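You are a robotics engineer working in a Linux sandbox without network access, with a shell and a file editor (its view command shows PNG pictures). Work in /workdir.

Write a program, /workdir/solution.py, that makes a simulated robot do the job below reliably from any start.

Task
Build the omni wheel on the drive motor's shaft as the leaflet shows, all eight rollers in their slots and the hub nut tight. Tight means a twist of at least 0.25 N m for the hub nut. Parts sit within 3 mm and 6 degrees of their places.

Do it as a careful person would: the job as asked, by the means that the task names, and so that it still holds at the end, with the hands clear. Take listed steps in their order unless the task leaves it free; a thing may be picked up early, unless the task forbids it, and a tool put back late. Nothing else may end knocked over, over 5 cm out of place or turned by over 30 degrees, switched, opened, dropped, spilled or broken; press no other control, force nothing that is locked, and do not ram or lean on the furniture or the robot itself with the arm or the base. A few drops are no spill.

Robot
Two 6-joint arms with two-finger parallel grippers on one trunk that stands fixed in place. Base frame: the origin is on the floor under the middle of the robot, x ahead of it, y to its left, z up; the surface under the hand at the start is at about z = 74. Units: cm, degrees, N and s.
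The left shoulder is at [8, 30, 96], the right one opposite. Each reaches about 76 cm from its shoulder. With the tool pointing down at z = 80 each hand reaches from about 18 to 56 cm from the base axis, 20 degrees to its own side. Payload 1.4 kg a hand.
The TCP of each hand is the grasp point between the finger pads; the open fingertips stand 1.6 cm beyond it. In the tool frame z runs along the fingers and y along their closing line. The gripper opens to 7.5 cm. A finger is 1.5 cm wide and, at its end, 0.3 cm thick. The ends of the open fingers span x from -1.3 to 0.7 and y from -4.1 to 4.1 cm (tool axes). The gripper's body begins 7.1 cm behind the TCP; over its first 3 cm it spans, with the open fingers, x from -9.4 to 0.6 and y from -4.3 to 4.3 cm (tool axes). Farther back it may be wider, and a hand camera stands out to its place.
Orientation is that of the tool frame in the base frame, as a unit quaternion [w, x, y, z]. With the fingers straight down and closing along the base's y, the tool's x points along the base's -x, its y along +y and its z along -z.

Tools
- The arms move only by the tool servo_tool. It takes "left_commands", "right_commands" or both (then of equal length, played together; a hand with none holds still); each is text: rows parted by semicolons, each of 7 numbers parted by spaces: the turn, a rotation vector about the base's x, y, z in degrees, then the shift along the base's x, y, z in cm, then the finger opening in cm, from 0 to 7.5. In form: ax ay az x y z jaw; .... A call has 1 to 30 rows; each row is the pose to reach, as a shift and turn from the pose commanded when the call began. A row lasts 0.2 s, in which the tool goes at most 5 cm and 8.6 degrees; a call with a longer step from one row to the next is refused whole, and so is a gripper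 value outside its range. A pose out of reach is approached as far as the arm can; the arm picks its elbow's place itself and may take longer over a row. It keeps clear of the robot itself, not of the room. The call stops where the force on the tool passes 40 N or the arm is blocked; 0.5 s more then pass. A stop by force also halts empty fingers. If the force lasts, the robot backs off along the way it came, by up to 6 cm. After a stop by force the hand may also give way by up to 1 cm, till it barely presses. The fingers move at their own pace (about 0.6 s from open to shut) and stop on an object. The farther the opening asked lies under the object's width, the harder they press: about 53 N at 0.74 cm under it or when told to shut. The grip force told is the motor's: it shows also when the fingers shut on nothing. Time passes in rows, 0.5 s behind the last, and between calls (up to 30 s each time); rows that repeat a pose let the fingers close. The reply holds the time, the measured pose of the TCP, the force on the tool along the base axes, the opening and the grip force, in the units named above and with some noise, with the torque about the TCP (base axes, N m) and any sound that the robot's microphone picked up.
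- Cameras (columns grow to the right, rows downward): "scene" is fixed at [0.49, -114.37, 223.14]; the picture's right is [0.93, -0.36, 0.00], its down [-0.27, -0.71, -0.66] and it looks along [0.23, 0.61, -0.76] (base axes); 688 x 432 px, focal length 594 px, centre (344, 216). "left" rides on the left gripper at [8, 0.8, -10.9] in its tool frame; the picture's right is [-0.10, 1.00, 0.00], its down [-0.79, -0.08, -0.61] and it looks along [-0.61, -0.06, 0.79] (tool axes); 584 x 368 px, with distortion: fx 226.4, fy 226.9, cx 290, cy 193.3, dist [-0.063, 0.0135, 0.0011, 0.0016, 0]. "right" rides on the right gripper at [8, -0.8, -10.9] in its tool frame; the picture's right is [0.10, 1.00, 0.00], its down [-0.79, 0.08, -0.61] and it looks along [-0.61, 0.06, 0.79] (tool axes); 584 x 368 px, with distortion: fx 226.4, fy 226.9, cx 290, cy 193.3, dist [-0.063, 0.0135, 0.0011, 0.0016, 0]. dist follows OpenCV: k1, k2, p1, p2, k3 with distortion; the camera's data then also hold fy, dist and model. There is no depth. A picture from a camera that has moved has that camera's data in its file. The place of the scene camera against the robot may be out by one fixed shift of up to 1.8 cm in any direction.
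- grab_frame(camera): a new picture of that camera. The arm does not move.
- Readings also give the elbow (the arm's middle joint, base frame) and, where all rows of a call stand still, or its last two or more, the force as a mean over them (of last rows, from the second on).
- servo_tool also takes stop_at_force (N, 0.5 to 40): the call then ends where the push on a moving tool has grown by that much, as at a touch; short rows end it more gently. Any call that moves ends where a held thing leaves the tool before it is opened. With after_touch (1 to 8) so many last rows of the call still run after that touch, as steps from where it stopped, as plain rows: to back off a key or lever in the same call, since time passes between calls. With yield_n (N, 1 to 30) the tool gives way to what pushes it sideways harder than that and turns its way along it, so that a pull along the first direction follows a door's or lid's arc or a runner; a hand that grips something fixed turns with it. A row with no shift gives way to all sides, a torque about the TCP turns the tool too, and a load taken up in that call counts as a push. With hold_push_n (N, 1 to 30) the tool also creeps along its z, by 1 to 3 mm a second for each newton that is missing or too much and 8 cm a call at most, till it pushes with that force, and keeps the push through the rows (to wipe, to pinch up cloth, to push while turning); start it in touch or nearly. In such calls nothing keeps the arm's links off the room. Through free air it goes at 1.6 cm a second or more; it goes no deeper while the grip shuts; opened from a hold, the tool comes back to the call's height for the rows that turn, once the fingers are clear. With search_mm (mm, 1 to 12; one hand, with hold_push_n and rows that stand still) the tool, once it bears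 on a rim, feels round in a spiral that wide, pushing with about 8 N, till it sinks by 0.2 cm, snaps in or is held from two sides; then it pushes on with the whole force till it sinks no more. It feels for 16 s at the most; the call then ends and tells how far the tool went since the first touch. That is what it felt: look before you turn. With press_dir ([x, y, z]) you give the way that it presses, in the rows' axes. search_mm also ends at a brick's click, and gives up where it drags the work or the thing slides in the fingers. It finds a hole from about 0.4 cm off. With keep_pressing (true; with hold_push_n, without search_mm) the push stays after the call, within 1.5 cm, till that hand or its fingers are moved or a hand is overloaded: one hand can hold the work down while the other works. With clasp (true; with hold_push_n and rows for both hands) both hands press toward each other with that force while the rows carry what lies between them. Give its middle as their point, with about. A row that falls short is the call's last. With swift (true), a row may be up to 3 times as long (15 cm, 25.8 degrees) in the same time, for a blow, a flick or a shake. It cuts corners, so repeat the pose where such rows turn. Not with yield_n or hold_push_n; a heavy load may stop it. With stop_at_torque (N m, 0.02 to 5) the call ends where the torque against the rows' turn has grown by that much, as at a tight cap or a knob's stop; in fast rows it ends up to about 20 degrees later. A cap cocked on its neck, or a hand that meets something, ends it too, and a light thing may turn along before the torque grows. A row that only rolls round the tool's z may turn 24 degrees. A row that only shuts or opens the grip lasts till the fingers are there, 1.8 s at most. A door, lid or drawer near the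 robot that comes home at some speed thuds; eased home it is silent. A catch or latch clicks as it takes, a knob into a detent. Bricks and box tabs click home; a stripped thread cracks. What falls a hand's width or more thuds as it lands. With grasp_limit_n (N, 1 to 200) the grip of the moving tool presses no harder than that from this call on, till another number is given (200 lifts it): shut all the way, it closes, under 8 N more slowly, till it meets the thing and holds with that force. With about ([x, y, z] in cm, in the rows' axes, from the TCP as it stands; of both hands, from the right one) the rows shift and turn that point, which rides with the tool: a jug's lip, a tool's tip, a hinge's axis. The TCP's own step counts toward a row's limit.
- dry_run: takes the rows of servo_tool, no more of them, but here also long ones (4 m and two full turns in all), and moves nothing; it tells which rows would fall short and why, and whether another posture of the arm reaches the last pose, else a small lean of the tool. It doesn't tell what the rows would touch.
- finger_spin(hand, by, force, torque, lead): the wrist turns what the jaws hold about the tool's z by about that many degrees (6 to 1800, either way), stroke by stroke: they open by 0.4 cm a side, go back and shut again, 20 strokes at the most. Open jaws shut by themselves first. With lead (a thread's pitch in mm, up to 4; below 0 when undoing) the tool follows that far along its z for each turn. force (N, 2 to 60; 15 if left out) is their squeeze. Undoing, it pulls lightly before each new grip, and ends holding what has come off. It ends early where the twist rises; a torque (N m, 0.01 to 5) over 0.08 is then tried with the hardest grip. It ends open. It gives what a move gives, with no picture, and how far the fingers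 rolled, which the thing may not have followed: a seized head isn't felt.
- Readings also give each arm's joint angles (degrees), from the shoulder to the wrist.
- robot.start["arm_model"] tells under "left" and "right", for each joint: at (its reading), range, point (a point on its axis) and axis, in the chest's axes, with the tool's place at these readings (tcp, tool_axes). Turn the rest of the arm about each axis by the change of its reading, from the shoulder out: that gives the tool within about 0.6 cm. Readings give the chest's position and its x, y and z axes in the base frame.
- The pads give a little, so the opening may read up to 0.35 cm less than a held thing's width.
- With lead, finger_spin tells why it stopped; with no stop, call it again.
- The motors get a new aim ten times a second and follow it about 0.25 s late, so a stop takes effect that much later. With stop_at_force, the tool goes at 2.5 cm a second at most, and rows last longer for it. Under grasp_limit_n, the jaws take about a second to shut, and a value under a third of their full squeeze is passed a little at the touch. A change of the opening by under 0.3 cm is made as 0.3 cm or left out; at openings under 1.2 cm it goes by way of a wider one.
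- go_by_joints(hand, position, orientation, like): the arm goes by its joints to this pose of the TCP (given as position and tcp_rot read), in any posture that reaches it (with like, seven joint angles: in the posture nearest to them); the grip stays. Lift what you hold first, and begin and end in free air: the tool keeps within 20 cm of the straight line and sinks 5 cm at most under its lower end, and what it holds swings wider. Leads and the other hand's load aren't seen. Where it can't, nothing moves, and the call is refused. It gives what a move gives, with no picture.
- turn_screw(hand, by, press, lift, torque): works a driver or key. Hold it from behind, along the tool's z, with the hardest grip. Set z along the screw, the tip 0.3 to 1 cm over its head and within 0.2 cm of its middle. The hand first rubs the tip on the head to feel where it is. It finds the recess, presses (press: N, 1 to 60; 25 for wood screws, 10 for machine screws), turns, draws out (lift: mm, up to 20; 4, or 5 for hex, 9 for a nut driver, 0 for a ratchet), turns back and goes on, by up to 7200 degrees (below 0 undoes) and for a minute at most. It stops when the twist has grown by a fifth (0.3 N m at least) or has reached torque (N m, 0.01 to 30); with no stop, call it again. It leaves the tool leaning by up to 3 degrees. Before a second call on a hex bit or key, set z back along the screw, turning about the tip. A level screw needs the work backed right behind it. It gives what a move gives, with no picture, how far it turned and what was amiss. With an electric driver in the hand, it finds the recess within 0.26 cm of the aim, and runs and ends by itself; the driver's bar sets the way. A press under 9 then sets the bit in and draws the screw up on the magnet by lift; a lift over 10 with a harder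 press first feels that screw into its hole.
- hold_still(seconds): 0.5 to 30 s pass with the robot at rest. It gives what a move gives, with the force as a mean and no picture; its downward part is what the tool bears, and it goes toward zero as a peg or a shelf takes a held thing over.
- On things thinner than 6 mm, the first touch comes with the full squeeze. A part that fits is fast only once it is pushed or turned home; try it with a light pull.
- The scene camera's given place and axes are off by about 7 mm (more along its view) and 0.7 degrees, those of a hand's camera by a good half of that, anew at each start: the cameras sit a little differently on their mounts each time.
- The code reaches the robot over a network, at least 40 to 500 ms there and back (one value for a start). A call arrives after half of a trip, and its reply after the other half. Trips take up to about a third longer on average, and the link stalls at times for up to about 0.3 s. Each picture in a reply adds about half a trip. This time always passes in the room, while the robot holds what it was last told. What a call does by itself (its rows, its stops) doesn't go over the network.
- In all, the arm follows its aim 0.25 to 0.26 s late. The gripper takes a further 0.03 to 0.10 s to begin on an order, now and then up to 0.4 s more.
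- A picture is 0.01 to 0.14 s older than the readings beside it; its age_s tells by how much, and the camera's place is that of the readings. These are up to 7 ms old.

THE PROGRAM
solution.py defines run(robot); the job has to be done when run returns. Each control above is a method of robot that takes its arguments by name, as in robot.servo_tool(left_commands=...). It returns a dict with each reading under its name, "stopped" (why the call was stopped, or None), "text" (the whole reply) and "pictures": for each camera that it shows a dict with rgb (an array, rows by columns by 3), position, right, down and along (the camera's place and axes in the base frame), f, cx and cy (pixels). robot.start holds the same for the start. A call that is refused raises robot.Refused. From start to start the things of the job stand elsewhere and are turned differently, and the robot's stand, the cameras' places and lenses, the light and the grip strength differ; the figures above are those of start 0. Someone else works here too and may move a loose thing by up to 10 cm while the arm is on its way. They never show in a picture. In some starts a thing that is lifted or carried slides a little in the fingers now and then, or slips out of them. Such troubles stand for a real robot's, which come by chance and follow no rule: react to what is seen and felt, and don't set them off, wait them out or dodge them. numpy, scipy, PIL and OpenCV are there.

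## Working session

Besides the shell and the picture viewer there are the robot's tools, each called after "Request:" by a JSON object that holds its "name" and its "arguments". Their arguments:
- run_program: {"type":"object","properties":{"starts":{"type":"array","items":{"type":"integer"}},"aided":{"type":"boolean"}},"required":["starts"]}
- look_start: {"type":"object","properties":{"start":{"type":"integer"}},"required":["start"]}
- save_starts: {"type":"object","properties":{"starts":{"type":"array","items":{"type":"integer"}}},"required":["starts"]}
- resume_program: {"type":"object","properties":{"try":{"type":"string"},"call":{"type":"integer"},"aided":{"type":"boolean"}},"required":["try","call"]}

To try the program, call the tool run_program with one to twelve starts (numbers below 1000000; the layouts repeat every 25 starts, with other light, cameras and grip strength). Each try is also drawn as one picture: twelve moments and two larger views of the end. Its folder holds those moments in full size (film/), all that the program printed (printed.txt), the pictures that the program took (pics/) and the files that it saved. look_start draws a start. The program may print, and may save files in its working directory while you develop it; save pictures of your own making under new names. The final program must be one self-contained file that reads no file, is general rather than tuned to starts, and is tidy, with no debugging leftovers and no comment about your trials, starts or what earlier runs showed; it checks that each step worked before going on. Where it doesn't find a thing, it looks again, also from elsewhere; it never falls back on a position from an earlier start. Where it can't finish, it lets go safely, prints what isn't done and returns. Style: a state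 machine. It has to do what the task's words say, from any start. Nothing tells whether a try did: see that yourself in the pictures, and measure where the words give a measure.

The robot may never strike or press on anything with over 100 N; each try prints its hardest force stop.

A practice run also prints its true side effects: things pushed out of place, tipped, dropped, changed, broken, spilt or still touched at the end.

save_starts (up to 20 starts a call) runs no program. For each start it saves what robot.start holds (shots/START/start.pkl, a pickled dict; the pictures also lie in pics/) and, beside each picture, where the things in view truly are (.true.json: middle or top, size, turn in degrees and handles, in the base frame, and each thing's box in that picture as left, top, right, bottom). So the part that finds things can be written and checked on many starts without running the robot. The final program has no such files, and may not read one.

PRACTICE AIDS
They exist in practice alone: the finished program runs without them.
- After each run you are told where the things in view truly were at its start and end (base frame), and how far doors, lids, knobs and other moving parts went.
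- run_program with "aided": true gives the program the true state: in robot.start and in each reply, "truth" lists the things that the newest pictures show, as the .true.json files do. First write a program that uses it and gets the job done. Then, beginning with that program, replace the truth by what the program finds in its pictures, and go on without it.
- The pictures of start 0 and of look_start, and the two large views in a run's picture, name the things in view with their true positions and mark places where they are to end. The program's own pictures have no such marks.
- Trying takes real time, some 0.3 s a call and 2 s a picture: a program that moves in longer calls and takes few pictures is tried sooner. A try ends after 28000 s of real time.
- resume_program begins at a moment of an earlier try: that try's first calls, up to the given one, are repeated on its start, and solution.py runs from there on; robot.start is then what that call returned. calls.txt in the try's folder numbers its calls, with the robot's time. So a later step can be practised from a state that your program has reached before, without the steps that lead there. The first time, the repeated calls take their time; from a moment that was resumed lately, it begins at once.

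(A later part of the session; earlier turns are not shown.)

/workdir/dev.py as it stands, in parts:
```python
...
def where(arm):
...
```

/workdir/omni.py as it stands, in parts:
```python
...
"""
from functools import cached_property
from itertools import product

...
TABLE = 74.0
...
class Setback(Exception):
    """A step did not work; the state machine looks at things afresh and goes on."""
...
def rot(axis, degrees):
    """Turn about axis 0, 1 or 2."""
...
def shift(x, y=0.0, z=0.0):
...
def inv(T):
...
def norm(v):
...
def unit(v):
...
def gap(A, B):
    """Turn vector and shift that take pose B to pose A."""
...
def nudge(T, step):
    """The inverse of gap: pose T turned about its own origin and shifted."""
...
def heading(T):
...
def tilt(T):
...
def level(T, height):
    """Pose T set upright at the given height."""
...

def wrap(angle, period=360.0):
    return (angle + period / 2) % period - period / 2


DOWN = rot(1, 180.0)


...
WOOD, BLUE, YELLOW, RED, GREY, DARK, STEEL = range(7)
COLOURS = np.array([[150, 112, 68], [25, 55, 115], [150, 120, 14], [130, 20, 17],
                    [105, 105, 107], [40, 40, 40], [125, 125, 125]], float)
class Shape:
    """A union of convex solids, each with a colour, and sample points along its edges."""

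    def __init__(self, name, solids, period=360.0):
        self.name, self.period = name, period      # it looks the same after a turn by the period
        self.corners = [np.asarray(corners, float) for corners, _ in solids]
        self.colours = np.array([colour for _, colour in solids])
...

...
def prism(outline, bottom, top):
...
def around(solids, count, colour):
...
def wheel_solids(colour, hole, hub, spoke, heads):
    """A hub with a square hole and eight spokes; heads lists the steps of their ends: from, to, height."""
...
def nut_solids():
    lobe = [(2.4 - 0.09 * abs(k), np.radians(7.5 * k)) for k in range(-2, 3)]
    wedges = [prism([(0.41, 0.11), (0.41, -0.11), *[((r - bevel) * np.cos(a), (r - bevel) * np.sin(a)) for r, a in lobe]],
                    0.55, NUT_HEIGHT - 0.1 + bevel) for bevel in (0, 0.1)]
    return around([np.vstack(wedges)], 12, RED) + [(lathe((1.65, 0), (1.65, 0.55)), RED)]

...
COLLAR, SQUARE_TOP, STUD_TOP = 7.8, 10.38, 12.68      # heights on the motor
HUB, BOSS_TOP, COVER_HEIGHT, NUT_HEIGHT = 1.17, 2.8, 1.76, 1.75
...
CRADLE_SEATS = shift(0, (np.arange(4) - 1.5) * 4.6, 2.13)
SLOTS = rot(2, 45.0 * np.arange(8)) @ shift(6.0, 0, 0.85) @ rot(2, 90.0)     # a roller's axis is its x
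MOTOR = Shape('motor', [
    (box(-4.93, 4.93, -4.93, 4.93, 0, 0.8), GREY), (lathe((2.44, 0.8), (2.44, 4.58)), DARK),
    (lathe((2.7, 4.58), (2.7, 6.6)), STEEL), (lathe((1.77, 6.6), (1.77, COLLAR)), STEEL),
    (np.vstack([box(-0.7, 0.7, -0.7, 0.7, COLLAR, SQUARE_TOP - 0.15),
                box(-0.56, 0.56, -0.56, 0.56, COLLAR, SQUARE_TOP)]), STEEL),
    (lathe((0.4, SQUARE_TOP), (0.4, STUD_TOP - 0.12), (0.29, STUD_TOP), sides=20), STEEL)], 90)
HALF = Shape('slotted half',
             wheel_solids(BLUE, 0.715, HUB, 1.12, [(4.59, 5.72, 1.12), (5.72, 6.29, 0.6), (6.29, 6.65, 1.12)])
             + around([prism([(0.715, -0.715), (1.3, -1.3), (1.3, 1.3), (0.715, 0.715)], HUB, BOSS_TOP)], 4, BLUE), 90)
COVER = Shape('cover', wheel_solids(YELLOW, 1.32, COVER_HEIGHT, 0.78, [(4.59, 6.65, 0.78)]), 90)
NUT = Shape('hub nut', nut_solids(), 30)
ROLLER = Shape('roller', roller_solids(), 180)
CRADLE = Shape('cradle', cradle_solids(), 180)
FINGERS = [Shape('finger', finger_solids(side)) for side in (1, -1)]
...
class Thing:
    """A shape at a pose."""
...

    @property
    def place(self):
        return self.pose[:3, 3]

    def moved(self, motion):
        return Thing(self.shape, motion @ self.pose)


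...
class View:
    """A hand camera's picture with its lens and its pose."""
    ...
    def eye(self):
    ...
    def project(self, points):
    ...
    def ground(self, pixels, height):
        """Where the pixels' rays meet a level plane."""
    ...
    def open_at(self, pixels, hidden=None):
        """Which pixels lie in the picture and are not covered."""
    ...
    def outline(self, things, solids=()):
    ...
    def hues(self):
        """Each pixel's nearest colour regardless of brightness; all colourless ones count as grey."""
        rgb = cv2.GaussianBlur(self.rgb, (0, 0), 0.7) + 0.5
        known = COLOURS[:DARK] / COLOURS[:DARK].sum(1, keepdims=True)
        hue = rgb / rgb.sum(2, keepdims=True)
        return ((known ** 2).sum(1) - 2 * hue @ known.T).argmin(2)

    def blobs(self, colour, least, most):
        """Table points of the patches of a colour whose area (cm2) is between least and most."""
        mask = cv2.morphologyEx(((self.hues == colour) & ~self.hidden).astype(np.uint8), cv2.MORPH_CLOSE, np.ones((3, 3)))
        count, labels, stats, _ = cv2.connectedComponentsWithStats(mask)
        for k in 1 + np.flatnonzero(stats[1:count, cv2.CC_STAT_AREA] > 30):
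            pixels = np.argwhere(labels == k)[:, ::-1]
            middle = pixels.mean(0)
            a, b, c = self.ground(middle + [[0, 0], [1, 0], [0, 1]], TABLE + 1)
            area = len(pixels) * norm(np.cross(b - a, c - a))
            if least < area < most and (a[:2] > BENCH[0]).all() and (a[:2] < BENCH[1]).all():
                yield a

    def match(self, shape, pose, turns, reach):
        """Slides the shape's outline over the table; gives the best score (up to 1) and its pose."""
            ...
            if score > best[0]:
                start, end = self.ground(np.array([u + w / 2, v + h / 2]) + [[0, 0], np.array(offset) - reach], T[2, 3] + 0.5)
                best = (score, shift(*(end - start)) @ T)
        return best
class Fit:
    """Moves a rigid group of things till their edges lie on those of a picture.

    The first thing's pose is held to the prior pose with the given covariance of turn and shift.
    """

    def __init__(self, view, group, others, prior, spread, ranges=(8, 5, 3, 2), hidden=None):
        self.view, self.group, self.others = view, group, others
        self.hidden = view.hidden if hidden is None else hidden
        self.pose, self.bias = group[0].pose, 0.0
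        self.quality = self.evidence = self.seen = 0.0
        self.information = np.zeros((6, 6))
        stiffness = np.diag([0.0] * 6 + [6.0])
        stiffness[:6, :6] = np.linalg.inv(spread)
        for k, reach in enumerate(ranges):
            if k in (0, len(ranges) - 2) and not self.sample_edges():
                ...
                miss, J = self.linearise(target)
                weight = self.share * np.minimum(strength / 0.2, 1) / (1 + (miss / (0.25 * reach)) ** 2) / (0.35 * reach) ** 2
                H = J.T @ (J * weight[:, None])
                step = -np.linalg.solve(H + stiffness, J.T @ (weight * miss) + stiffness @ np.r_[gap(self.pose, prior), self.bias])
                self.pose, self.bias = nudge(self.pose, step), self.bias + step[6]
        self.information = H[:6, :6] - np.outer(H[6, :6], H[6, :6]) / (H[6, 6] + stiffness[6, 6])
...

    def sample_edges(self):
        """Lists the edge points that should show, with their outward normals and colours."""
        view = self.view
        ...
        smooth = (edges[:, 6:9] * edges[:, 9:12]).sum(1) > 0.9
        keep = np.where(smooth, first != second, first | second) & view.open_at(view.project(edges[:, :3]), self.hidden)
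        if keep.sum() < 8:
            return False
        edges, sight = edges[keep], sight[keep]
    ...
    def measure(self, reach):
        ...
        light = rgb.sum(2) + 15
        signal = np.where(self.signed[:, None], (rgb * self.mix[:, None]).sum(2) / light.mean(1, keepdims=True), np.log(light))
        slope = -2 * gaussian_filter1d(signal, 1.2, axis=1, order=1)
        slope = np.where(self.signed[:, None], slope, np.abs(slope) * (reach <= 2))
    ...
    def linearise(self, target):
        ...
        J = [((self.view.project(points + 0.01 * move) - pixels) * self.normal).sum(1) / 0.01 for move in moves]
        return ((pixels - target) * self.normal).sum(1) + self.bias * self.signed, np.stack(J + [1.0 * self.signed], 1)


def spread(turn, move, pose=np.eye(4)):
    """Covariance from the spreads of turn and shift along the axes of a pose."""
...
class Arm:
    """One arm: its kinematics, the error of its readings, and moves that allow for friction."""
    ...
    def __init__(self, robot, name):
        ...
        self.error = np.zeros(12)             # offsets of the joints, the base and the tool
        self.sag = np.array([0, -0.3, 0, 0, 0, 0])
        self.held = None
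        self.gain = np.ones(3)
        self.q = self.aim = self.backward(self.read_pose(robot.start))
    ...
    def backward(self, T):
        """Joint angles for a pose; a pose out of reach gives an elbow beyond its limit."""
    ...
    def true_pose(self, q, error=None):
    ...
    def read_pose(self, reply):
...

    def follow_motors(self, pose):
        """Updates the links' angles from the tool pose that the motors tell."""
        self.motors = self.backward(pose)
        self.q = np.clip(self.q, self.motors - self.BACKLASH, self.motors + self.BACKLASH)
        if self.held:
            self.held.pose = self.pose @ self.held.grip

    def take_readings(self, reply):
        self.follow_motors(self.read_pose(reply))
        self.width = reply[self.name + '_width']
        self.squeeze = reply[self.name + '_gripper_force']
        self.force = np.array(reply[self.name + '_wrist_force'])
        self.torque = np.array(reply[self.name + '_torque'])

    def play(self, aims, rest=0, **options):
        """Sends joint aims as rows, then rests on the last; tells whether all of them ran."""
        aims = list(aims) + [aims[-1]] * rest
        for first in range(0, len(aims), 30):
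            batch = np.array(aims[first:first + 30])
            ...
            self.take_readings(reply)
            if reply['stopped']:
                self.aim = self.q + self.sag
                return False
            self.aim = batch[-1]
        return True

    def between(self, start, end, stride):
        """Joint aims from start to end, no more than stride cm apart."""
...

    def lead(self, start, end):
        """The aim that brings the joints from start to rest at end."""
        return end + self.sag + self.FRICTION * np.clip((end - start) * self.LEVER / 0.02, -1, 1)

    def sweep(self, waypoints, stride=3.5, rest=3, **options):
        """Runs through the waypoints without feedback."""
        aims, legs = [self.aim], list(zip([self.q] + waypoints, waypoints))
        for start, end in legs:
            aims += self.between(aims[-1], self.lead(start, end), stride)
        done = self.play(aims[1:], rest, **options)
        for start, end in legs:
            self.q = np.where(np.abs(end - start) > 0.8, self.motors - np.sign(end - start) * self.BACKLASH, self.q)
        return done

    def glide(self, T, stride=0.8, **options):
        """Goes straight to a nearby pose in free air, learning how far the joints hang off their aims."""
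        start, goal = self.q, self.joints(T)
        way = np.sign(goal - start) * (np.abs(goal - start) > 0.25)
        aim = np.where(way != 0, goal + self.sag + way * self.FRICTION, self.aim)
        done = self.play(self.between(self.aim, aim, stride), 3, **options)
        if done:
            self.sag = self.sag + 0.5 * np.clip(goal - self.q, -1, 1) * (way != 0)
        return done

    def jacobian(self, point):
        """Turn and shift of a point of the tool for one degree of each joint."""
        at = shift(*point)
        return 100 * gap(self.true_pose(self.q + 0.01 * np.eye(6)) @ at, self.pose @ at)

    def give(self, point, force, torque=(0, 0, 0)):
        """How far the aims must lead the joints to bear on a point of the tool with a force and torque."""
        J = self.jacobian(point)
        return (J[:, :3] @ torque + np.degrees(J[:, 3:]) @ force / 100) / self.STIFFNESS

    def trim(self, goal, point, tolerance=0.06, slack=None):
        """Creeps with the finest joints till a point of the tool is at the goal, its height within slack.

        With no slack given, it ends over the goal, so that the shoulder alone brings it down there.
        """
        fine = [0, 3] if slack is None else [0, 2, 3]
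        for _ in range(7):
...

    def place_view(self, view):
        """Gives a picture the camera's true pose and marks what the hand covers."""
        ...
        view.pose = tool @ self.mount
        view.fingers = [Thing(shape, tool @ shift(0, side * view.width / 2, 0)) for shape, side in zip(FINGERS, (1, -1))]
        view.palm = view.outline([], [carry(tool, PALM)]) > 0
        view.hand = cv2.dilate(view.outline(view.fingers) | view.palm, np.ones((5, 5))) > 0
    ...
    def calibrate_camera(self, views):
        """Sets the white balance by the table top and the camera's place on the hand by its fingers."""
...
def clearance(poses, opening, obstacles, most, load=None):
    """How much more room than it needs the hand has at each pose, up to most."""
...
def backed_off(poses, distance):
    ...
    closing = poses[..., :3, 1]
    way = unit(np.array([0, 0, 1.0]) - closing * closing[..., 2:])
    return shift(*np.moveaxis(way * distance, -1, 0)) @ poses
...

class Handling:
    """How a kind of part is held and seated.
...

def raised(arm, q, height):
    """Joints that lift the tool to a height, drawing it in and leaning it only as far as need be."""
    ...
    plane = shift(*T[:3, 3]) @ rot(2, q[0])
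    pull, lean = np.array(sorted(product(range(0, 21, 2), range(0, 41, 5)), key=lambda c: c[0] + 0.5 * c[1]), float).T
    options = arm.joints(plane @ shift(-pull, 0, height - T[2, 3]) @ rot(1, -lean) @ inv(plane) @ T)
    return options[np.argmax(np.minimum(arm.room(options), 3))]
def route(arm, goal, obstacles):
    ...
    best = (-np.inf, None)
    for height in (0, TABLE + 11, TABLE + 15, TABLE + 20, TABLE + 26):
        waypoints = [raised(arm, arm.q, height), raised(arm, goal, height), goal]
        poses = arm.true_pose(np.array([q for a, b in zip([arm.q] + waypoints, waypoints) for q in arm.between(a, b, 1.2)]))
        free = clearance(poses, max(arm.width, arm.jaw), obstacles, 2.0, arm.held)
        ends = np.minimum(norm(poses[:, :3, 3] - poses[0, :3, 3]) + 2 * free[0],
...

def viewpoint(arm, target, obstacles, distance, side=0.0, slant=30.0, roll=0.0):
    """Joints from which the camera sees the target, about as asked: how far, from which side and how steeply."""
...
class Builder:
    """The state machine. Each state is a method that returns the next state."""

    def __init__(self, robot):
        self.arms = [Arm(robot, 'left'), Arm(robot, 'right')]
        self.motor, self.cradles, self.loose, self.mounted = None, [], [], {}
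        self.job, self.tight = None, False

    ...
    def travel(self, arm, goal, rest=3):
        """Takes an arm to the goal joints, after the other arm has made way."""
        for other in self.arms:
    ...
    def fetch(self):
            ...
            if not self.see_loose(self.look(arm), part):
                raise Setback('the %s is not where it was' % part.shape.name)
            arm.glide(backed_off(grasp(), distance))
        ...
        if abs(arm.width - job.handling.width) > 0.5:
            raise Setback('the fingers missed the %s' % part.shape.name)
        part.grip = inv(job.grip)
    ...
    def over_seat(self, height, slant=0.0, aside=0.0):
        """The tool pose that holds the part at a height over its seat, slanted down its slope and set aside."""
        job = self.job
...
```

View /workdir/tmp/m.png

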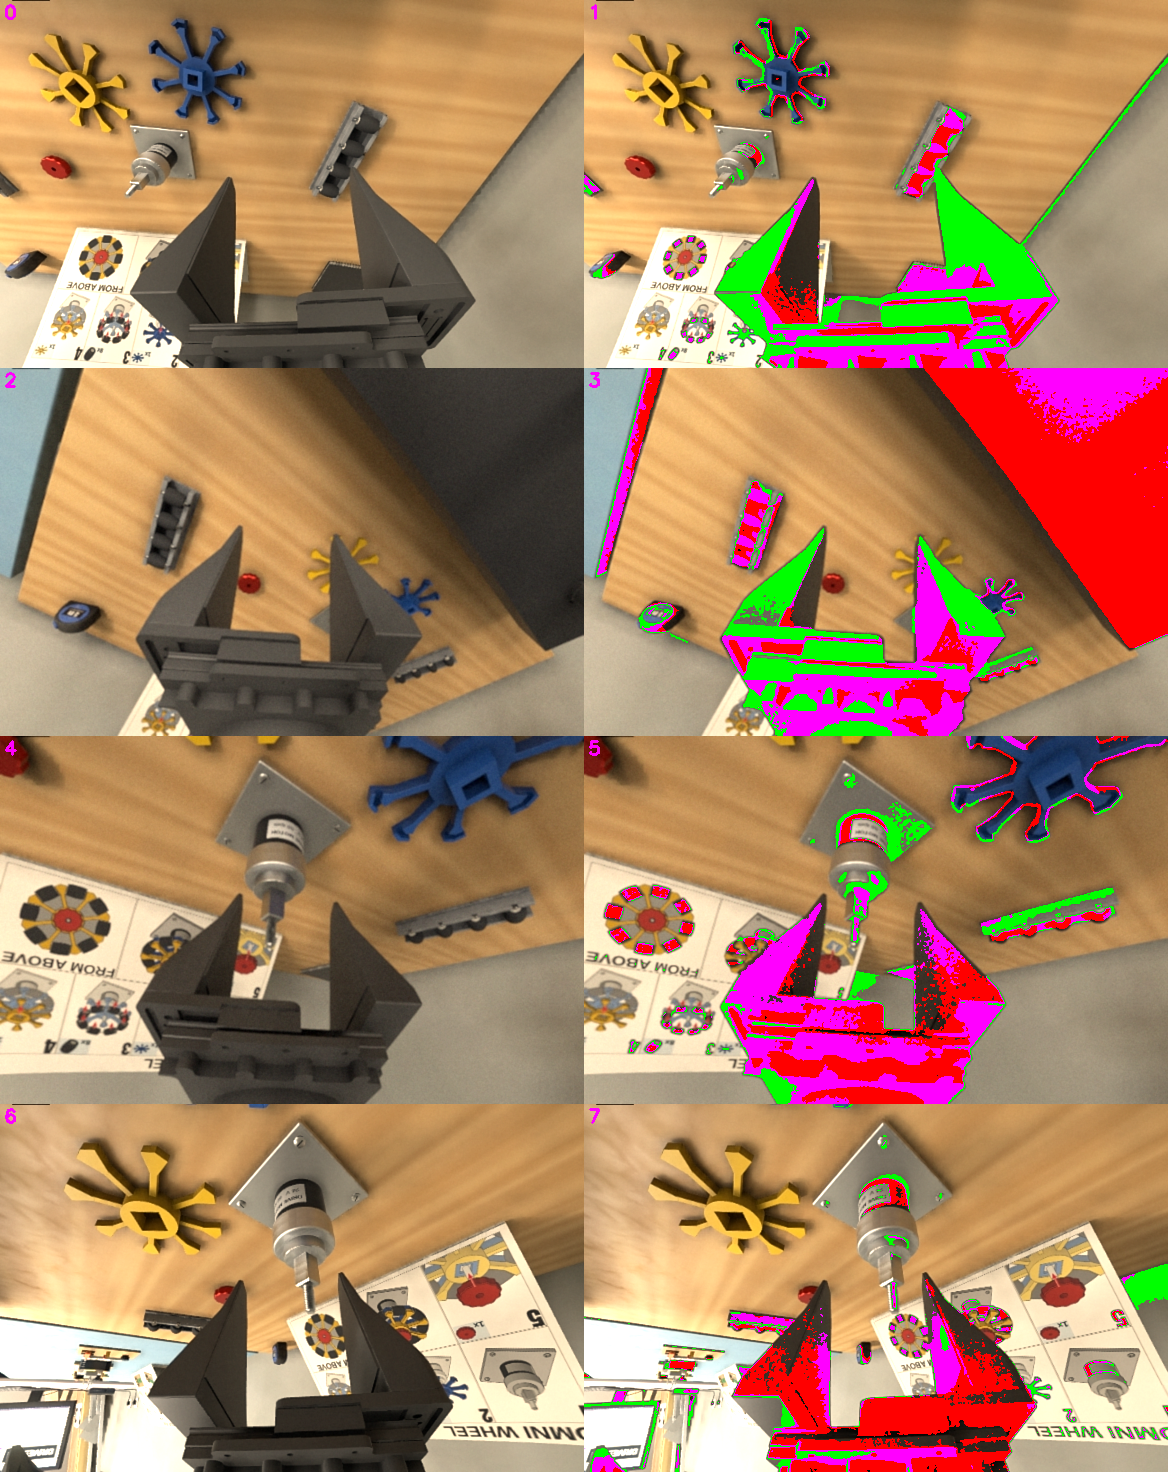

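```bash
cd /workdir && cp -r src old/src_v1 && python3 - <<'E'
import re
def sub(path,a,b):
    s=open(path).read(); assert s.count(a)==1,(path,a,s.count(a)); open(path,'w').write(s.replace(a,b))
sub('src/a_head.py','from functools import cached_property\n','from collections import Counter\nfrom dataclasses import dataclass\nfrom functools import cached_property\n')
sub('src/a_head.py','DOWN = rot(1, 180.0)\n','UP = np.array([0, 0, 1.0])\nDOWN = rot(1, 180.0)      # the tool pointing down\n')
# shapes
sub('src/b_shapes.py','''    def __init__(self, name, solids, period=360.0):
        self.name, self.period = name, period      # it looks the same after a turn by the period
''','''    def __init__(self, name, solids, period=360.0):
        self.name, self.period = name, period      # it looks the same after a turn by the period
''')
sub('src/b_shapes.py','''    lobe = [(2.4 - 0.09 * abs(k), np.radians(7.5 * k)) for k in range(-2, 3)]
    wedges = [prism([(0.41, 0.11), (0.41, -0.11), *[((r - bevel) * np.cos(a), (r - bevel) * np.sin(a)) for r, a in lobe]],
                    0.55, NUT_HEIGHT - 0.1 + bevel) for bevel in (0, 0.1)]
''','''    angles = np.radians(7.5 * np.arange(-2, 3))
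    lobe = np.c_[np.cos(angles), np.sin(angles)]
    wedges = [prism([(0.41, 0.11), (0.41, -0.11), *lobe * (np.c_[[2.22, 2.31, 2.4, 2.31, 2.22]] - bevel)],
                    0.55, NUT_HEIGHT - 0.1 + bevel) for bevel in (0, 0.1)]
''')
sub('src/b_shapes.py','''HALF = Shape('slotted half',
             wheel_solids(BLUE, 0.715, HUB, 1.12, [(4.59, 5.72, 1.12), (5.72, 6.29, 0.6), (6.29, 6.65, 1.12)])
             + around([prism([(0.715, -0.715), (1.3, -1.3), (1.3, 1.3), (0.715, 0.715)], HUB, BOSS_TOP)], 4, BLUE), 90)
''','''HALF = Shape('slotted half', [
    *wheel_solids(BLUE, 0.715, HUB, 1.12, [(4.59, 5.72, 1.12), (5.72, 6.29, 0.6), (6.29, 6.65, 1.12)]),
    *around([prism([(0.715, -0.715), (1.3, -1.3), (1.3, 1.3), (0.715, 0.715)], HUB, BOSS_TOP)], 4, BLUE)], 90)
''')
sub('src/b_shapes.py','''    def moved(self, motion):
''','''    @property
    def table_height(self):
        """The height of its origin when it lies level on the table."""
        return TABLE - self.shape.low[2]

    def moved(self, motion):
''')
# view
sub('src/c_view.py','''        rgb = cv2.GaussianBlur(self.rgb, (0, 0), 0.7) + 0.5
        known = COLOURS[:DARK] / COLOURS[:DARK].sum(1, keepdims=True)
        hue = rgb / rgb.sum(2, keepdims=True)
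        return ((known ** 2).sum(1) - 2 * hue @ known.T).argmin(2)

    def blobs(self, colour, least, most):
        """Table points of the patches of a colour whose area (cm2) is between least and most."""
        mask = cv2.morphologyEx(((self.hues == colour) & ~self.hidden).astype(np.uint8), cv2.MORPH_CLOSE, np.ones((3, 3)))
''','''        rgb = cv2.GaussianBlur(self.rgb, (0, 0), 0.7) + 0.5
        known = COLOURS[:DARK] / COLOURS[:DARK].sum(1, keepdims=True)
        hues = ((known ** 2).sum(1) - 2 * (rgb / rgb.sum(2, keepdims=True)) @ known.T).argmin(2)
        return np.where((hues == WOOD) & (rgb.mean(2) < 28), GREY, hues)

    def blobs(self, colour, least, most, known):
        """Table points of the patches of a colour, other than on known things, with an area (cm2) in the range."""
        alike = (GREY, DARK, STEEL) if colour == GREY else (colour,)
        taken = self.outline([], [carry(t.pose, corners) for t in known
                                  for corners, c in zip(t.shape.corners, t.shape.colours) if c in alike])
        mask = (self.hues == min(colour, GREY)) & ~self.hidden & (cv2.dilate(taken, np.ones((5, 5))) == 0)
        if colour == DARK:
            mask &= cv2.GaussianBlur(self.rgb.mean(2), (0, 0), 0.7) < 62
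        mask = cv2.morphologyEx(mask.astype(np.uint8), cv2.MORPH_OPEN if colour == DARK else cv2.MORPH_CLOSE,
                                np.ones((3, 3)))
''')
sub('src/c_view.py','''                start, end = self.ground(np.array([u + w / 2, v + h / 2]) + [[0, 0], np.array(offset) - reach], T[2, 3] + 0.5)
''','''                middle = np.array([u + w / 2, v + h / 2])
                start, end = self.ground([middle, middle + offset - reach], T[2, 3] + 0.5)
''')
sub('src/c_view.py','''    The first thing's pose is held to the prior pose with the given covariance of turn and shift.
    """

    def __init__(self, view, group, others, prior, spread, ranges=(8, 5, 3, 2), hidden=None):
        self.view, self.group, self.others = view, group, others
        self.hidden = view.hidden if hidden is None else hidden
        self.pose, self.bias = group[0].pose, 0.0
''','''    The first thing starts at the prior pose and is held to it by the covariance sigma of turn and shift.
    seen is how much edge should show, quality the share of it that was found.
    """

    def __init__(self, view, group, others, prior, sigma, ranges=(12, 8, 5, 3, 2, 2), hidden=None):
        self.view, self.group, self.others, self.shape = view, group, others, group[0].shape
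        self.hidden = view.hidden if hidden is None else hidden
        self.pose, self.bias = prior, 0.0       # the bias is how far all edges seem pushed outward
''')
sub('src/c_view.py',"np.linalg.inv(spread)\n","inv(sigma)\n")
sub('src/c_view.py','''                weight = self.share * np.minimum(strength / 0.2, 1) / (1 + (miss / (0.25 * reach)) ** 2) / (0.35 * reach) ** 2
                H = J.T @ (J * weight[:, None])
                step = -np.linalg.solve(H + stiffness, J.T @ (weight * miss) + stiffness @ np.r_[gap(self.pose, prior), self.bias])
''','''                weight = self.share * np.minimum(strength / 0.2, 1) / ((0.35 * reach) ** 2 + (1.4 * miss) ** 2)
                H = J.T @ (J * weight[:, None])
                pull = J.T @ (weight * miss) + stiffness @ np.r_[gap(self.pose, prior), self.bias]
                step = -np.linalg.solve(H + stiffness, pull)
''')
sub('src/c_view.py','''    def sample_edges(self):
''','''    def adopt(self, things):
        """Moves the things as the fit has moved its group."""
        motion = self.motion
        for thing in things:
            thing.pose = motion @ thing.pose

    def sample_edges(self):
''')
sub('src/c_view.py','''        keep = np.where(smooth, first != second, first | second) & view.open_at(view.project(edges[:, :3]), self.hidden)
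''','''        keep = np.where(smooth, first != second, first | second)
        keep &= view.open_at(view.project(edges[:, :3]), self.hidden)
''')
sub('src/c_view.py','''        signal = np.where(self.signed[:, None], (rgb * self.mix[:, None]).sum(2) / light.mean(1, keepdims=True), np.log(light))
''','''        contrast = (rgb * self.mix[:, None]).sum(2) / light.mean(1, keepdims=True)
        signal = np.where(self.signed[:, None], contrast, np.log(light))
''')
sub('src/c_view.py','''        return ((pixels - target) * self.normal).sum(1) + self.bias * self.signed, np.stack(J + [1.0 * self.signed], 1)
''','''        miss = ((pixels - target) * self.normal).sum(1) + self.bias * self.signed
        return miss, np.stack(J + [1.0 * self.signed], 1)


def best_fit(view, group, others, priors, sigma, enough, **options):
    """The best of the fits from several poses; one whose quality is enough ends the search."""
    fits = []
    for prior in priors:
        fits.append(Fit(view, group, others, prior, sigma, **options))
        if fits[-1].quality > enough:
            return fits[-1]
    return max(fits, key=lambda fit: fit.evidence)
''')
# arm
sub('src/d_arm.py','''        self.sag = np.array([0, -0.3, 0, 0, 0, 0])
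        self.held = None
''','''        self.sag, self.friction = np.array([0, -0.2, 0, 0, 0, 0]), self.FRICTION
        self.held, self.held_width = None, 0.0
''')
sub('src/d_arm.py','''    def follow_motors(self, pose):
        """Updates the links' angles from the tool pose that the motors tell."""
        self.motors = self.backward(pose)
        self.q = np.clip(self.q, self.motors - self.BACKLASH, self.motors + self.BACKLASH)
        if self.held:
            self.held.pose = self.pose @ self.held.grip

    def take_readings(self, reply):
        self.follow_motors(self.read_pose(reply))
        self.width = reply[self.name + '_width']
        self.squeeze = reply[self.name + '_gripper_force']
        self.force = np.array(reply[self.name + '_wrist_force'])
        self.torque = np.array(reply[self.name + '_torque'])
''','''    def take_readings(self, reply):
        self.motors = self.backward(self.read_pose(reply))
        self.q = np.clip(self.q, self.motors - self.BACKLASH, self.motors + self.BACKLASH)
        self.width, self.twist = reply[self.name + '_width'], reply[self.name + '_torque'][2]
        if self.held:
            self.held.pose = self.pose @ self.held.grip

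    @property
    def slipped(self):
        return self.held is not None and self.width < self.held_width - 0.8
''')
sub('src/d_arm.py','''            if reply['stopped']:
                self.aim = self.q + self.sag
                return False
            self.aim = batch[-1]
''','''            self.aim = self.motors if reply['stopped'] else batch[-1]
            if self.slipped:
                raise Setback('the %s slipped out of the fingers' % self.held.shape.name)
            if reply['stopped']:
                return False
''')
s=open('src/d_arm.py').read()
a=s.index('    def lead(self'); b=s.index('    def place_view')
s=s[:a]+'''    def lead(self, start, end):
        """The aim that brings the joints from start to rest at end."""
        return end + self.sag + self.friction * np.clip((end - start) * self.LEVER / 0.02, -1, 1)

    def sweep(self, waypoints, rest=3):
        """Runs through the waypoints without feedback."""
        aims, legs = [self.aim], list(zip([self.q] + waypoints, waypoints))
        for start, end in legs:
            aims += self.between(aims[-1], self.lead(start, end), 3.5)
        if not self.play(aims[1:], rest):
            raise Setback('the %s arm was stopped on its way' % self.name)
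        for start, end in legs:
            self.q = np.where(np.abs(end - start) > 0.8, self.motors - np.sign(end - start) * self.BACKLASH, self.q)

    def glide(self, T):
        """Goes straight to a nearby pose in free air, learning how far the joints stay off their aims."""
        goal = self.joints(T)
        if self.room(goal) < -1:
            raise Setback('the %s arm cannot reach there' % self.name)
        way = np.sign(goal - self.q) * (np.abs(goal - self.q) > 0.25)
        aim = np.where(way != 0, goal + self.sag + way * self.friction, self.aim)
        if not self.play(self.between(self.aim, aim, 0.8), 3):
            raise Setback('the %s arm was stopped on its way' % self.name)
        short = np.clip(goal - self.q, -0.5, 0.5)
        self.sag = np.clip(self.sag + 0.15 * short * (way != 0), -1, 1)
        self.friction = np.clip(self.friction + 0.15 * short * way, 0.4 * self.FRICTION, 2 * self.FRICTION)

    def jacobian(self, point):
        """Shift of a point of the tool for one degree of each joint."""
        return 100 * (carry(self.true_pose(self.q + 0.01 * np.eye(6)), point) - carry(self.pose, point))

    def give(self, point, force):
        """How far the aims must lead the joints to bear on a point of the tool with a force."""
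        return np.degrees(self.jacobian(point)) @ force / 100 / self.STIFFNESS

    def trim(self, point, goal, tolerance, slack):
        """Creeps with the finest joints till a point of the tool is at the goal, its height within slack."""
        fine = [0, 2, 3]
        for _ in range(6):
            miss = goal - carry(self.pose, point)
            miss[2] -= np.clip(miss[2], -slack, slack)
            if norm(miss) < tolerance:
                return
            J, want = self.jacobian(point)[fine], np.zeros(6)
            want[fine] = np.linalg.solve(J @ J.T + 0.002 * np.eye(3), J @ miss)
            way, size = np.sign(want), np.minimum(np.abs(want), 1.0)
            stuck = np.maximum(self.friction - way * (self.aim - self.q - self.sag), 0)
            self.play([self.aim + way * np.minimum(3 * size, 0.8 * stuck + 0.7 * size)], 2)

    def bear(self, point, steps):
        """Goes through steps of a tool pose and a force, with which a point of the tool bears on what it meets."""
        aims, q = [self.aim], self.q
        for T, force in steps:
            goal, push = self.joints(T), self.give(point, force)
            aim = goal + self.sag + push + self.friction * np.clip((goal - q) / 0.15 + push / 0.3, -1, 1)
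            aims, q = aims + self.between(aims[-1], aim, 0.45) + [aim] * 3, goal
        self.play(aims[1:])

    def relax(self):
        """Takes all push off whatever the tool touches."""
        self.play(self.between(self.aim, self.q + self.sag, 0.6), 1)

    def shut(self, force=200):
        self.jaw = 0.0
        self.play([self.aim], 2, grasp_limit_n=force)

    def hold(self, part, grip):
        self.held, self.held_width, part.grip, part.cradle = part, self.width, grip, None

    def let_go(self, opening):
        if self.held:
            self.held.grip = None
        self.held, self.jaw = None, opening
        self.play([self.aim], 2)

    def snap(self):
        view = View(self.robot.grab_frame(camera=self.name)['pictures'][self.name], self.gain)
        view.arm, view.q, view.width = self, self.q, self.width
        return self.place_view(view)

'''+s[b:]
open('src/d_arm.py','w').write(s)
sub('src/d_arm.py','''        view.fingers = [Thing(shape, tool @ shift(0, side * view.width / 2, 0)) for shape, side in zip(FINGERS, (1, -1))]
''','''        view.fingers = [Thing(shape, tool @ shift(0, side * view.width / 2)) for shape, side in zip(FINGERS, (1, -1))]
''')
E
cat > src/e_bench.py <<'E'


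# ---------------------------------------------------------------- finding things

AREAS = {HALF: (25, 170), COVER: (25, 170), NUT: (9, 50), MOTOR: (60, 400), CRADLE: (60, 330), ROLLER: (2.5, 45)}
GOOD_FIT = 0.55
ROLLER_SEATS = ['roller %d' % (k + 1) for k in range(8)]
SEATS = {'half': (HALF, np.eye(4)), **{seat: (ROLLER, slot) for seat, slot in zip(ROLLER_SEATS, SLOTS)},
         'cover': (COVER, shift(0, 0, HUB)), 'nut': (NUT, shift(0, 0, HUB + COVER_HEIGHT))}     # in order of assembly


def new_group(shape, pose=np.eye(4)):
    """A thing, and if it is a cradle also the rollers in it."""
    group = [Thing(shape, pose)]
    for seat in CRADLE_SEATS if shape is CRADLE else ():
        group.append(Thing(ROLLER, pose @ seat))
        group[-1].cradle = group[0]
    return group


def sightings(view, group, known, sigma):
    """Fits of a group that stands on the table to the patches of its colour."""
    shape, found = group[0].shape, []
    period = {HALF: 45, COVER: 45, NUT: 1}.get(shape, shape.period)     # of its rough outline
    for spot in view.blobs(shape.colours[0], *AREAS[shape], known):
        reach = (7 if shape is MOTOR else 3) * view.focal[0] / norm(spot - view.eye)
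        turns = range(0, period, 9 if period < 90 else 15)
        score, pose = view.match(shape, shift(*spot[:2], TABLE), turns, int(np.clip(reach, 6, 70)))
        if score > 0.2:
            score, pose = view.match(shape, pose, [-5, -2, 0, 2, 5], 8)
        if score > 0.3:
            others = {HALF: [45.0], COVER: [45.0], NUT: [10.0, 20.0], CRADLE: [180.0] * (len(group) < 5)}
            poses = pose @ rot(2, np.array([0.0] + others.get(shape, [])))
            fit = best_fit(view, group, known, poses, sigma, 1, ranges=(8, 5, 3, 2))
            fit.score, fit.relative = score + fit.quality, inv(view.pose) @ fit.pose
            if fit.quality > GOOD_FIT and fit.score > 1.25:
                found.append(fit)
    return found


def stray_sightings(view, part, known):
    """Fits of a part that may have fallen onto something to the patches of its colour."""
    shape, found = part.shape, []
    for spot in view.blobs(shape.colours[0], AREAS[shape][0] / 2, AREAS[shape][1] * 2, known):
        places = []
        for rise in (0, 1.5, COLLAR, COLLAR + 2):
            place = view.eye + (spot - view.eye) * (view.eye[2] - part.table_height - rise) / (view.eye[2] - spot[2])
            if rise == 0 or any(t.shape.distance(carry(inv(t.pose), [place - 2 * UP]), 3)[0] < 2.5 for t in known):
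                places.append(place)
        turns = rot(2, np.arange(0, shape.period, min(shape.period / 6, 30.0)))
        poses = [shift(*place) @ turn for place in places for turn in turns]
        fit = best_fit(view, [part], known, poses, spread([8, 8, 20], 1.0), 1, ranges=(12, 8, 6, 4, 3, 2, 2))
        fit.score = fit.evidence
        if fit.quality > 0.65 and fit.seen > 10:
            found.append(fit)
    return found


def clusters(fits, shape, count):
    """Groups the sightings of a shape by place; gives the best groups, each with its best sighting first."""
    groups = []
    for fit in sorted((f for f in fits if f.shape is shape), key=lambda f: -f.score * min(f.seen, 150)):
        fit.pose = fit.view.pose @ fit.relative
        near = [g for g in groups if norm(g[0].pose[:2, 3] - fit.pose[:2, 3]) < min(9, 2 * shape.radius)]
        if near:
            near[0].append(fit)
        else:
            groups.append([fit])
    return sorted(groups, key=lambda g: -sum(f.score * min(f.seen, 150) for f in g))[:count]


def calibrate(arms, groups):
    """Finds the arms' errors that make all sightings of each thing agree on one level pose; gives these poses."""
    fits = [f for group in groups for f in group]
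    owner = np.array([k for k, group in enumerate(groups) for _ in group])
    readings = np.array([f.view.q for f in fits])
    in_tool = np.array([f.view.arm.mount @ f.relative for f in fits])
    period = np.array([45.0 if f.shape in (HALF, COVER) else f.shape.period for f in fits])
    weights = np.array([np.linalg.cholesky(inv(4 * inv(f.information + 0.01 * np.eye(6)) + spread(0.3, 0.07))).T
                        for f in fits])
    usual = np.tile([1.5, 2, 2, 3, 3, 3, 1.5, 1.5, 1.5, 0.08, 0.08, 0.25], 2)

    def misses(x):
        seen = in_tool.copy()
        for arm, error in zip(arms, x[:24].reshape(2, 12)):
            own = [f.view.arm is arm for f in fits]
            seen[own] = arm.true_pose(readings[own], error) @ in_tool[own]
        px, py, turn = x[24:].reshape(-1, 3)[owner].T
        miss = gap(seen, shift(px, py, TABLE) @ rot(2, heading(seen) - wrap(heading(seen) - turn, period)))
        miss = np.einsum('nij,nj->ni', weights, miss)
        return np.r_[(miss / (1 + (miss ** 2).sum(1, keepdims=True) / 12) ** 0.25).ravel(), x[:24] / usual]

    places = [(*g[0].pose[:2, 3], heading(g[0].pose)) for g in groups]
    x = least_squares(misses, np.r_[arms[0].error, arms[1].error, np.ravel(places)], max_nfev=25).x
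    for arm, error in zip(arms, x[:24].reshape(2, 12)):
        arm.error = error
    return [shift(px, py, TABLE) @ rot(2, turn) for px, py, turn in x[24:].reshape(-1, 3)]


class Bench:
    """What is known of the things. Each look corrects it for the arm that took the picture."""

    COUNTS = {MOTOR: 1, HALF: 1, COVER: 1, CRADLE: 2, NUT: 1}

    def __init__(self):
        self.motor, self.cradles, self.loose, self.mounted = None, [], [], {}
        self.missing = []       # groups of things, each at its last known place

    def things(self, *but):
        known = [self.motor, *self.cradles, *self.loose, *self.mounted.values()]
        return [t for t in known if t and t.grip is None and t not in but]

    def add(self, group):
        self.cradles += [t for t in group if t.shape is CRADLE]
        self.loose += [t for t in group if t.shape is not CRADLE]

    def lose(self, group):
        self.cradles = [t for t in self.cradles if t not in group]
        self.loose = [t for t in self.loose if t not in group]
        self.mounted = {seat: t for seat, t in self.mounted.items() if t not in group}
        self.missing.append(group)

    def group(self, part):
        """The cradle and all in it if the part lies in one, else the part alone."""
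        return [part.cradle, *(t for t in self.loose if t.cradle is part.cradle)] if part.cradle else [part]

    def seat_pose(self, seat):
        base = self.mounted['half'].pose if 'half' in self.mounted else self.motor.pose @ shift(0, 0, COLLAR)
        return base @ SEATS[seat][1]

    def offset(self, seat, pose):
        """Where a pose is from a seat, along the base axes."""
        return pose[:3, 3] - self.seat_pose(seat)[:3, 3]

    def next_seats(self):
        """The empty seats of the leaflet's next step."""
        empty = [seat for seat in SEATS if seat not in self.mounted]
        return [seat for seat in empty if SEATS[seat][0] is SEATS[empty[0]][0]]

    def free_spots(self, part):
        """Poses on the table, well away from all things, that both arms can reach."""
        spots = np.array(sorted(product(range(28, 53, 4), range(-32, 33, 4), [TABLE + 0.3]),
                                key=lambda spot: np.hypot(spot[0] - 36, spot[1])))
        need = part.shape.radius + 4
        free = norm(spots - self.motor.place) > need + HALF.radius
        for thing in self.things():
            free &= thing.shape.distance(carry(inv(thing.pose), spots), need) >= need
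        return [shift(x, y, part.table_height) @ rot(2, turn) for x, y, _ in spots[free] for turn in (0.0, 60.0, 120.0)]

    def map_out(self, arms, views, fits):
        """Calibrates the arms by the sightings and lists where the things are."""
        groups = [group for shape, count in self.COUNTS.items() for group in clusters(fits, shape, count)]
        if not groups or groups[0][0].shape is not MOTOR:
            raise Setback('the motor is not to be seen')
        found = [new_group(group[0].shape, pose) for group, pose in zip(groups, calibrate(arms, groups))]
        for view in views:
            view.arm.place_view(view)
        self.motor, self.cradles, self.loose, self.missing = found[0][0], [], [], []
        for group in found[1:]:
            self.add(group)
        for shape, count in self.COUNTS.items():
            for _ in range(count - sum(group[0].shape is shape for group in found)):
                self.lose(new_group(shape, self.motor.pose))

    def see_held(self, view):
        """Notes how the held part lies in the fingers, where it can slide and pivot."""
        arm, part = view.arm, view.arm.held
        slides = sorted(product((0, -0.7, 0.7), (0, -0.7, 0.7), (0.0, -18.0, 18.0)), key=np.count_nonzero)
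        poses = [arm.pose @ shift(x, 0, z + 1) @ rot(1, pivot) @ shift(0, 0, -1) @ part.grip for x, z, pivot in slides]
        sigma = spread([1, 4, 8 if part.shape is NUT else 1.5], [0.25, 0.05, 0.25], arm.pose)
        fit = best_fit(view, [part], view.fingers + self.things(), poses, sigma, 0.6,
                       ranges=(10, 6, 4, 3, 2, 2), hidden=view.hand)
        if fit.quality > 0.45:
            part.pose, part.grip = fit.pose, inv(arm.pose) @ fit.pose
            arm.place_view(view)

    def see_wheel(self, view):
        """Corrects where the motor and all on it are; tells whether they were seen."""
        wheel = [part for seat, part in self.mounted.items() if seat != 'nut'] or [self.motor]
        prior = level(wheel[0].pose, TABLE + COLLAR * bool(self.mounted))
        poses = shift([0, 1, -1, 0, 0], [0, 0, 0, 1, -1]) @ prior
        fit = best_fit(view, wheel, self.things(*wheel), poses, spread([0.5, 0.5, 2], [0.6, 0.6, 0.25]), GOOD_FIT)
        if fit.quality > 0.45:
            fit.adopt([self.motor, *self.mounted.values()])
        return fit.quality > 0.45

    def see_loose(self, view, group):
        """Corrects where a loose part or a cradle lies; tells whether it was seen."""
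        first = group[0]
        if abs(first.place[2] - first.table_height) < 0.7 and abs(first.pose[2, 0]) < 0.07 and tilt(first.pose) < 4:
            prior, sigma = level(first.pose, first.table_height), spread([0.5, 0.5, 6], [0.6, 0.6, 0.2])
        else:
            prior, sigma = first.pose, spread(5, 0.4)
        poses = shift([0, 1, -1, 0, 0], [0, 0, 0, 1, -1]) @ prior @ rot(2, np.array([0.0, 10, -10, 10, -10]))
        fit = best_fit(view, group, self.things(*group), poses, sigma, 0.7)
        if fit.quality > GOOD_FIT:
            fit.adopt(group)
        return fit.quality > GOOD_FIT

    def see_mounted(self, view, seat):
        """The fit of a mounted part by itself."""
        part = self.mounted[seat]
        turn, move = ([0.5, 4, 4], [0.08, 0.3, 0.3]) if part.shape is ROLLER else ([1, 1, 6], [0.1, 0.1, 0.3])
        poses = part.pose @ shift(0, 0, [0, 0.5]) @ rot(2, np.array([0, 15.0 * (part.shape is NUT)]))
        return best_fit(view, [part], self.things(part), poses, spread(turn, move, part.pose), 0.8, ranges=(8, 5, 3, 2, 2))

    def spot(self, view, group):
        """Fits that may be the missing group, the likeliest first."""
        fits = [] if group[0].shape is ROLLER else sightings(view, group, self.things(), spread([1, 1, 5], [1, 1, 0.3]))
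        if not fits and group[0].shape is not CRADLE:
            fits = stray_sightings(view, group[0], self.things())
        return sorted(fits, key=lambda fit: -fit.score)
E
python3 - <<'E'
s=open('/workdir/src/f_plan.py').read()
a=s.index('class Handling:'); b=s.index('def raised(')
s=s[:a]+'''def nut_grip(lean):
    return pinch(lean, 1.15, tip_inset(lean, 0.8))


@dataclass(eq=False)
class Handling:
    """How a kind of part is held and seated. Heights count from its seat.

    The fits are closer than the arm can aim. So a part is set down slanted and a little aside,
    dragged till its low edge catches, and only then levelled and pressed home.
    """
    width: float              # between the fingers
    opening: float            # of the jaws on their way to it
    release: float            # of the jaws on letting go
    grips: np.ndarray         # tool poses in the part's frame
    grip_costs: np.ndarray
    turns: np.ndarray         # turns of the part that make no difference
    hover: float              # above this height it moves freely
    entry: float              # at this height the close fit begins
    home: float               # below this height it is seated
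    slopes: np.ndarray        # the sides that may be slanted down
    slant: float
    aside: float              # along the slope
    drag: float               # the force that takes it back from there
    push: float               # the force that presses it home
    rest: float = 0.0         # at this height it is let go
    turn_costs: object = 0.0

    def rate(self, arm, pose, grips, obstacles, opening, rise):
        """For each grip, the cost of holding a part at this pose in the best way, and the turn that takes."""
        tools = pose @ self.turns[None] @ grips[:, None]
        room = np.minimum(arm.room(arm.joints(tools)), arm.room(arm.joints(shift(0, 0, rise) @ tools)))
        cost = np.where(room > 1.5, np.maximum(12 - room, 0) ** 2 / 50 + self.turn_costs, np.inf)
        free = np.full(cost.shape, 0.2)
        for distance in (0.1, 1.0, 2.5):
            alive = np.isfinite(cost) & (free > -0.3)
            if alive.any():
                poses = backed_off(tools[alive], distance)
                free[alive] = np.minimum(free[alive], clearance(poses, opening, obstacles, 0.2))
        cost += np.where(free > -0.3, 40 * (0.2 - free) ** 2, np.inf)
        return cost.min(1), self.turns[cost.argmin(1)]

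    def rate_taking(self, arm, part, bench):
        obstacles = bench.things() if part.shape in (HALF, COVER) else bench.things(part)
        return self.rate(arm, part.pose, self.grips, obstacles, self.opening, 2.5)

    def rate_seating(self, arm, parts, seat, grips, bench):
        pose = bench.seat_pose(seat)
        itself = [Thing(parts[0].shape, pose)] if parts[0].shape in (HALF, COVER) else []
        return self.rate(arm, pose, grips, bench.things(*parts) + itself, self.release, self.hover)

    def is_home(self, offset):
        return norm(offset[:2]) < 0.35 and -0.5 < offset[2] < self.home


LEANS = np.arange(-10.0, 51.0, 5.0)
LEAN_COSTS = ((LEANS - 16) / 18) ** 2
ROLLS = np.arange(-36.0, 37.0, 3.0)
QUARTERS = rot(2, 90.0 * np.arange(4))
DIAGONALS = unit(np.array([(1, 1, 0), (1, -1, 0), (-1, 1, 0), (-1, -1, 0)], float))
HANDLING = {
    HALF: Handling(
        width=2.55, opening=4.2, release=3.8, turns=QUARTERS,
        grips=pinch(LEANS, 2.1, tip_inset(LEANS, 0.78)), grip_costs=LEAN_COSTS,
        hover=STUD_TOP - COLLAR + 0.7, entry=SQUARE_TOP - COLLAR, home=0.45,
        slopes=DIAGONALS, slant=5, aside=0.35, drag=3, push=6),
    ROLLER: Handling(
        width=2.45, opening=3.6, release=3.15,
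        turns=np.vstack([rot(0, ROLLS), rot(2, 180.0) @ rot(0, ROLLS)]), turn_costs=np.tile((ROLLS / 16) ** 2, 2),
        grips=np.vstack([pinch(LEANS, 0, 0.8), pinch(LEANS, 0, 0.55)]), grip_costs=np.r_[LEAN_COSTS, LEAN_COSTS + 1],
        hover=2.6, entry=1.37, home=0.25,
        slopes=np.array([(1.0, 0, 0), (-1, 0, 0)]), slant=7, aside=-0.25, drag=1.2, push=2),
    COVER: Handling(
        width=5.1, opening=6.6, release=6.2, turns=QUARTERS,
        grips=np.vstack([rot(2, turn) @ pinch(LEANS, 1.3, tip_inset(LEANS, 0.62)) for turn in (0.0, 45.0)]),
        grip_costs=np.tile(LEAN_COSTS, 2), hover=STUD_TOP - COLLAR - HUB + 1.3, entry=BOSS_TOP - HUB, home=0.25,
        slopes=DIAGONALS, slant=5, aside=0.45, drag=3, push=6),
    NUT: Handling(
        width=4.65, opening=6.4, release=6.4, turns=rot(2, 30.0 * np.arange(12)),
        grips=nut_grip(LEANS), grip_costs=LEAN_COSTS,
        hover=3.4, entry=STUD_TOP - COLLAR - HUB - COVER_HEIGHT, rest=0.8, home=1.2,
        slopes=DIAGONALS, slant=7, aside=0.25, drag=2, push=3),
}


class Job:
    """One part's way into a seat, or onto the table if the seat is None: the arm and how it takes hold."""

    def __init__(self, cost, arm, part, seat, grip, turn):
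        self.cost, self.arm, self.part, self.seat, self.grip = cost, arm, part, seat, grip
        self.handling = HANDLING[part.shape]
        self.turn_from, self.turn_to = turn, np.eye(4)
        self.slopes, self.slope = [], np.zeros(3)

    @property
    def grasp(self):
        return self.part.pose @ self.turn_from @ self.grip


def plan_job(bench, arms, last_arm, failures):
    """The next job: the hardest of those that the next step takes, as its neighbours would make it harder."""
    seats = bench.next_seats()
    parts = [part for part in bench.loose if part.shape is SEATS[seats[0]][0]]
    parts = [part for part in parts if part.place[2] > TABLE + 5] or parts      # what lies on the wheel goes first
    way, jobs, relays = HANDLING[parts[0].shape], {}, {}
    for arm in arms:
        seatings = [way.rate_seating(arm, parts, seat, way.grips, bench)[0] + 2 * failures[arm.name, seat]
                    for seat in seats]
        for i, part in enumerate(parts):
            takings, turns = way.rate_taking(arm, part, bench)
            for j, (seat, seating) in enumerate([*zip(seats, seatings), (None, 0)]):
                costs = takings + seating + way.grip_costs
                k = costs.argmin()
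                best, key = (jobs, (i, j)) if seat else (relays, i)
                if key not in best or costs[k] < best[key].cost:
                    best[key] = Job(costs[k], arm, part, seat, way.grips[k], turns[k])
    costs = np.minimum([[jobs[i, j].cost for j in range(len(seats))] for i in range(len(parts))], 100)
    pairs = list(zip(*linear_sum_assignment(costs)))
    direct = [jobs[pair] for pair in pairs if np.isfinite(jobs[pair].cost)]
    if direct:
        return max(direct, key=lambda job: min(job.cost, 5) + 1.5 * (job.arm is last_arm))
    return min((relays[i] for i, _ in pairs), key=lambda job: job.cost)


def plan_stroke(arms, seat_pose):
    """The arm and the tool poses, from the nut, of the longest clockwise stroke."""
    best = (-np.inf, None, None)
    for arm, lean in product(arms, np.arange(0.0, 41.0, 5.0)):
        tools = rot(2, np.arange(360, -360, -6.4)) @ nut_grip(lean)
        room = arm.room(arm.joints(shift(0, 0, [[0], [3.5]]) @ seat_pose @ tools)).min(0)
        for first, end in np.flatnonzero(np.diff(np.r_[0, room > 4, 0])).reshape(-1, 2):
            count = min(end - first, 29)
            first += (end - first - count) // 2
            merit = count - abs(lean - 10) / 5 + min(room[first:first + count].min(), 12) / 6
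            if count > 5 and merit > best[0]:
                best = (merit, arm, tools[first:first + count])
    if best[1] is None:
        raise Setback('no arm can turn the nut')
    return best[1:]


'''+s[b:]
s=s.replace('''    for height in (0, TABLE + 11, TABLE + 15, TABLE + 20, TABLE + 26):
        waypoints = [raised(arm, arm.q, height), raised(arm, goal, height), goal]
        poses = arm.true_pose(np.array([q for a, b in zip([arm.q] + waypoints, waypoints) for q in arm.between(a, b, 1.2)]))
''','''    for height in TABLE + np.array([8, 11, 15, 20, 26]):
        waypoints = [raised(arm, arm.q, height), raised(arm, goal, height), goal]
        legs = zip([arm.q] + waypoints, waypoints)
        poses = arm.true_pose(np.array([q for start, end in legs for q in arm.between(start, end, 1.2)]))
''')
s=s.replace('''    pull, lean = np.array(sorted(product(range(0, 21, 2), range(0, 41, 5)), key=lambda c: c[0] + 0.5 * c[1]), float).T
''','''    pull, lean = np.array(sorted(product(range(0, 21, 2), range(0, 41, 5)), key=lambda c: 2 * c[0] + c[1]), float).T
''')
s=s.replace("    way = unit(np.array([0, 0, 1.0]) - closing","    way = unit(UP - closing")
s=s.replace('''def viewpoint(''','''def station(arm, bearing, reach, height, lean):
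    """Joints that put the tool at a bearing (outward) and a reach from the arm's base."""
    at = shift(*arm.base[:2]) @ rot(2, 1.0 * bearing * arm.side) @ shift(reach, 0, height)
    return arm.joints(at @ rot(1, -1.0 * lean) @ DOWN)


def viewpoint(''')
open('/workdir/src/f_plan.py','w').write(s)
E
cat > src/g_task.py <<'E'


# ---------------------------------------------------------------- the job

PARK = (45, 25, 100, 0)                                                            # bearing, reach, height, lean
SURVEY = [(15, 26, 100, 0), (-35, 26, 100, 0), (-25, 38, 98, 5), (8, 38, 98, 5)]
MORE_STATIONS = [(35, 36, 98, 10), (-5, 48, 96, 25), (-32, 50, 96, 30), (-55, 34, 98, 10)]
MOTOR_VIEWS = [(26, -50, 25, -30), (22, -20, 45, 0), (26, 10, 20, 0), (22, 40, 40, 20), (26, 60, 25, 30)]
WHEEL_VIEWS = [(18, 0, 20, 0), (18, 45, 35, 0), (18, -45, 35, 0)]                  # distance, side, slant, roll
MOST_SETBACKS = 20
THREAD_PITCH = 0.125
TIGHT = 0.7         # N m as read, which leaves room for the wrist's friction over the 0.25 N m asked


class Builder:
    """The state machine. Each state is a method that returns the next state.

    survey, then for each part: choose > fetch > carry > seat > release; then reach_nut > stroke > firm_up.
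    inspect comes before the cover and at the end. A setback leads to recover, and from there through
    put_down or search back to choose.
    """

    def __init__(self, robot):
        self.robot, self.bench = robot, Bench()
        self.arms = [Arm(robot, 'left'), Arm(robot, 'right')]
        self.arm, self.job = self.arms[0], None      # the arm at work, and its job
        self.setbacks, self.failures = 0, Counter()
        self.inspected = self.tight = False
        self.stroke_poses, self.turned = None, 0.0

    def run(self, state=None):
        state = state or self.survey
        while state and self.setbacks < MOST_SETBACKS + 4:
            try:
                state = state()
            except (Setback, self.robot.Refused, np.linalg.LinAlgError) as trouble:
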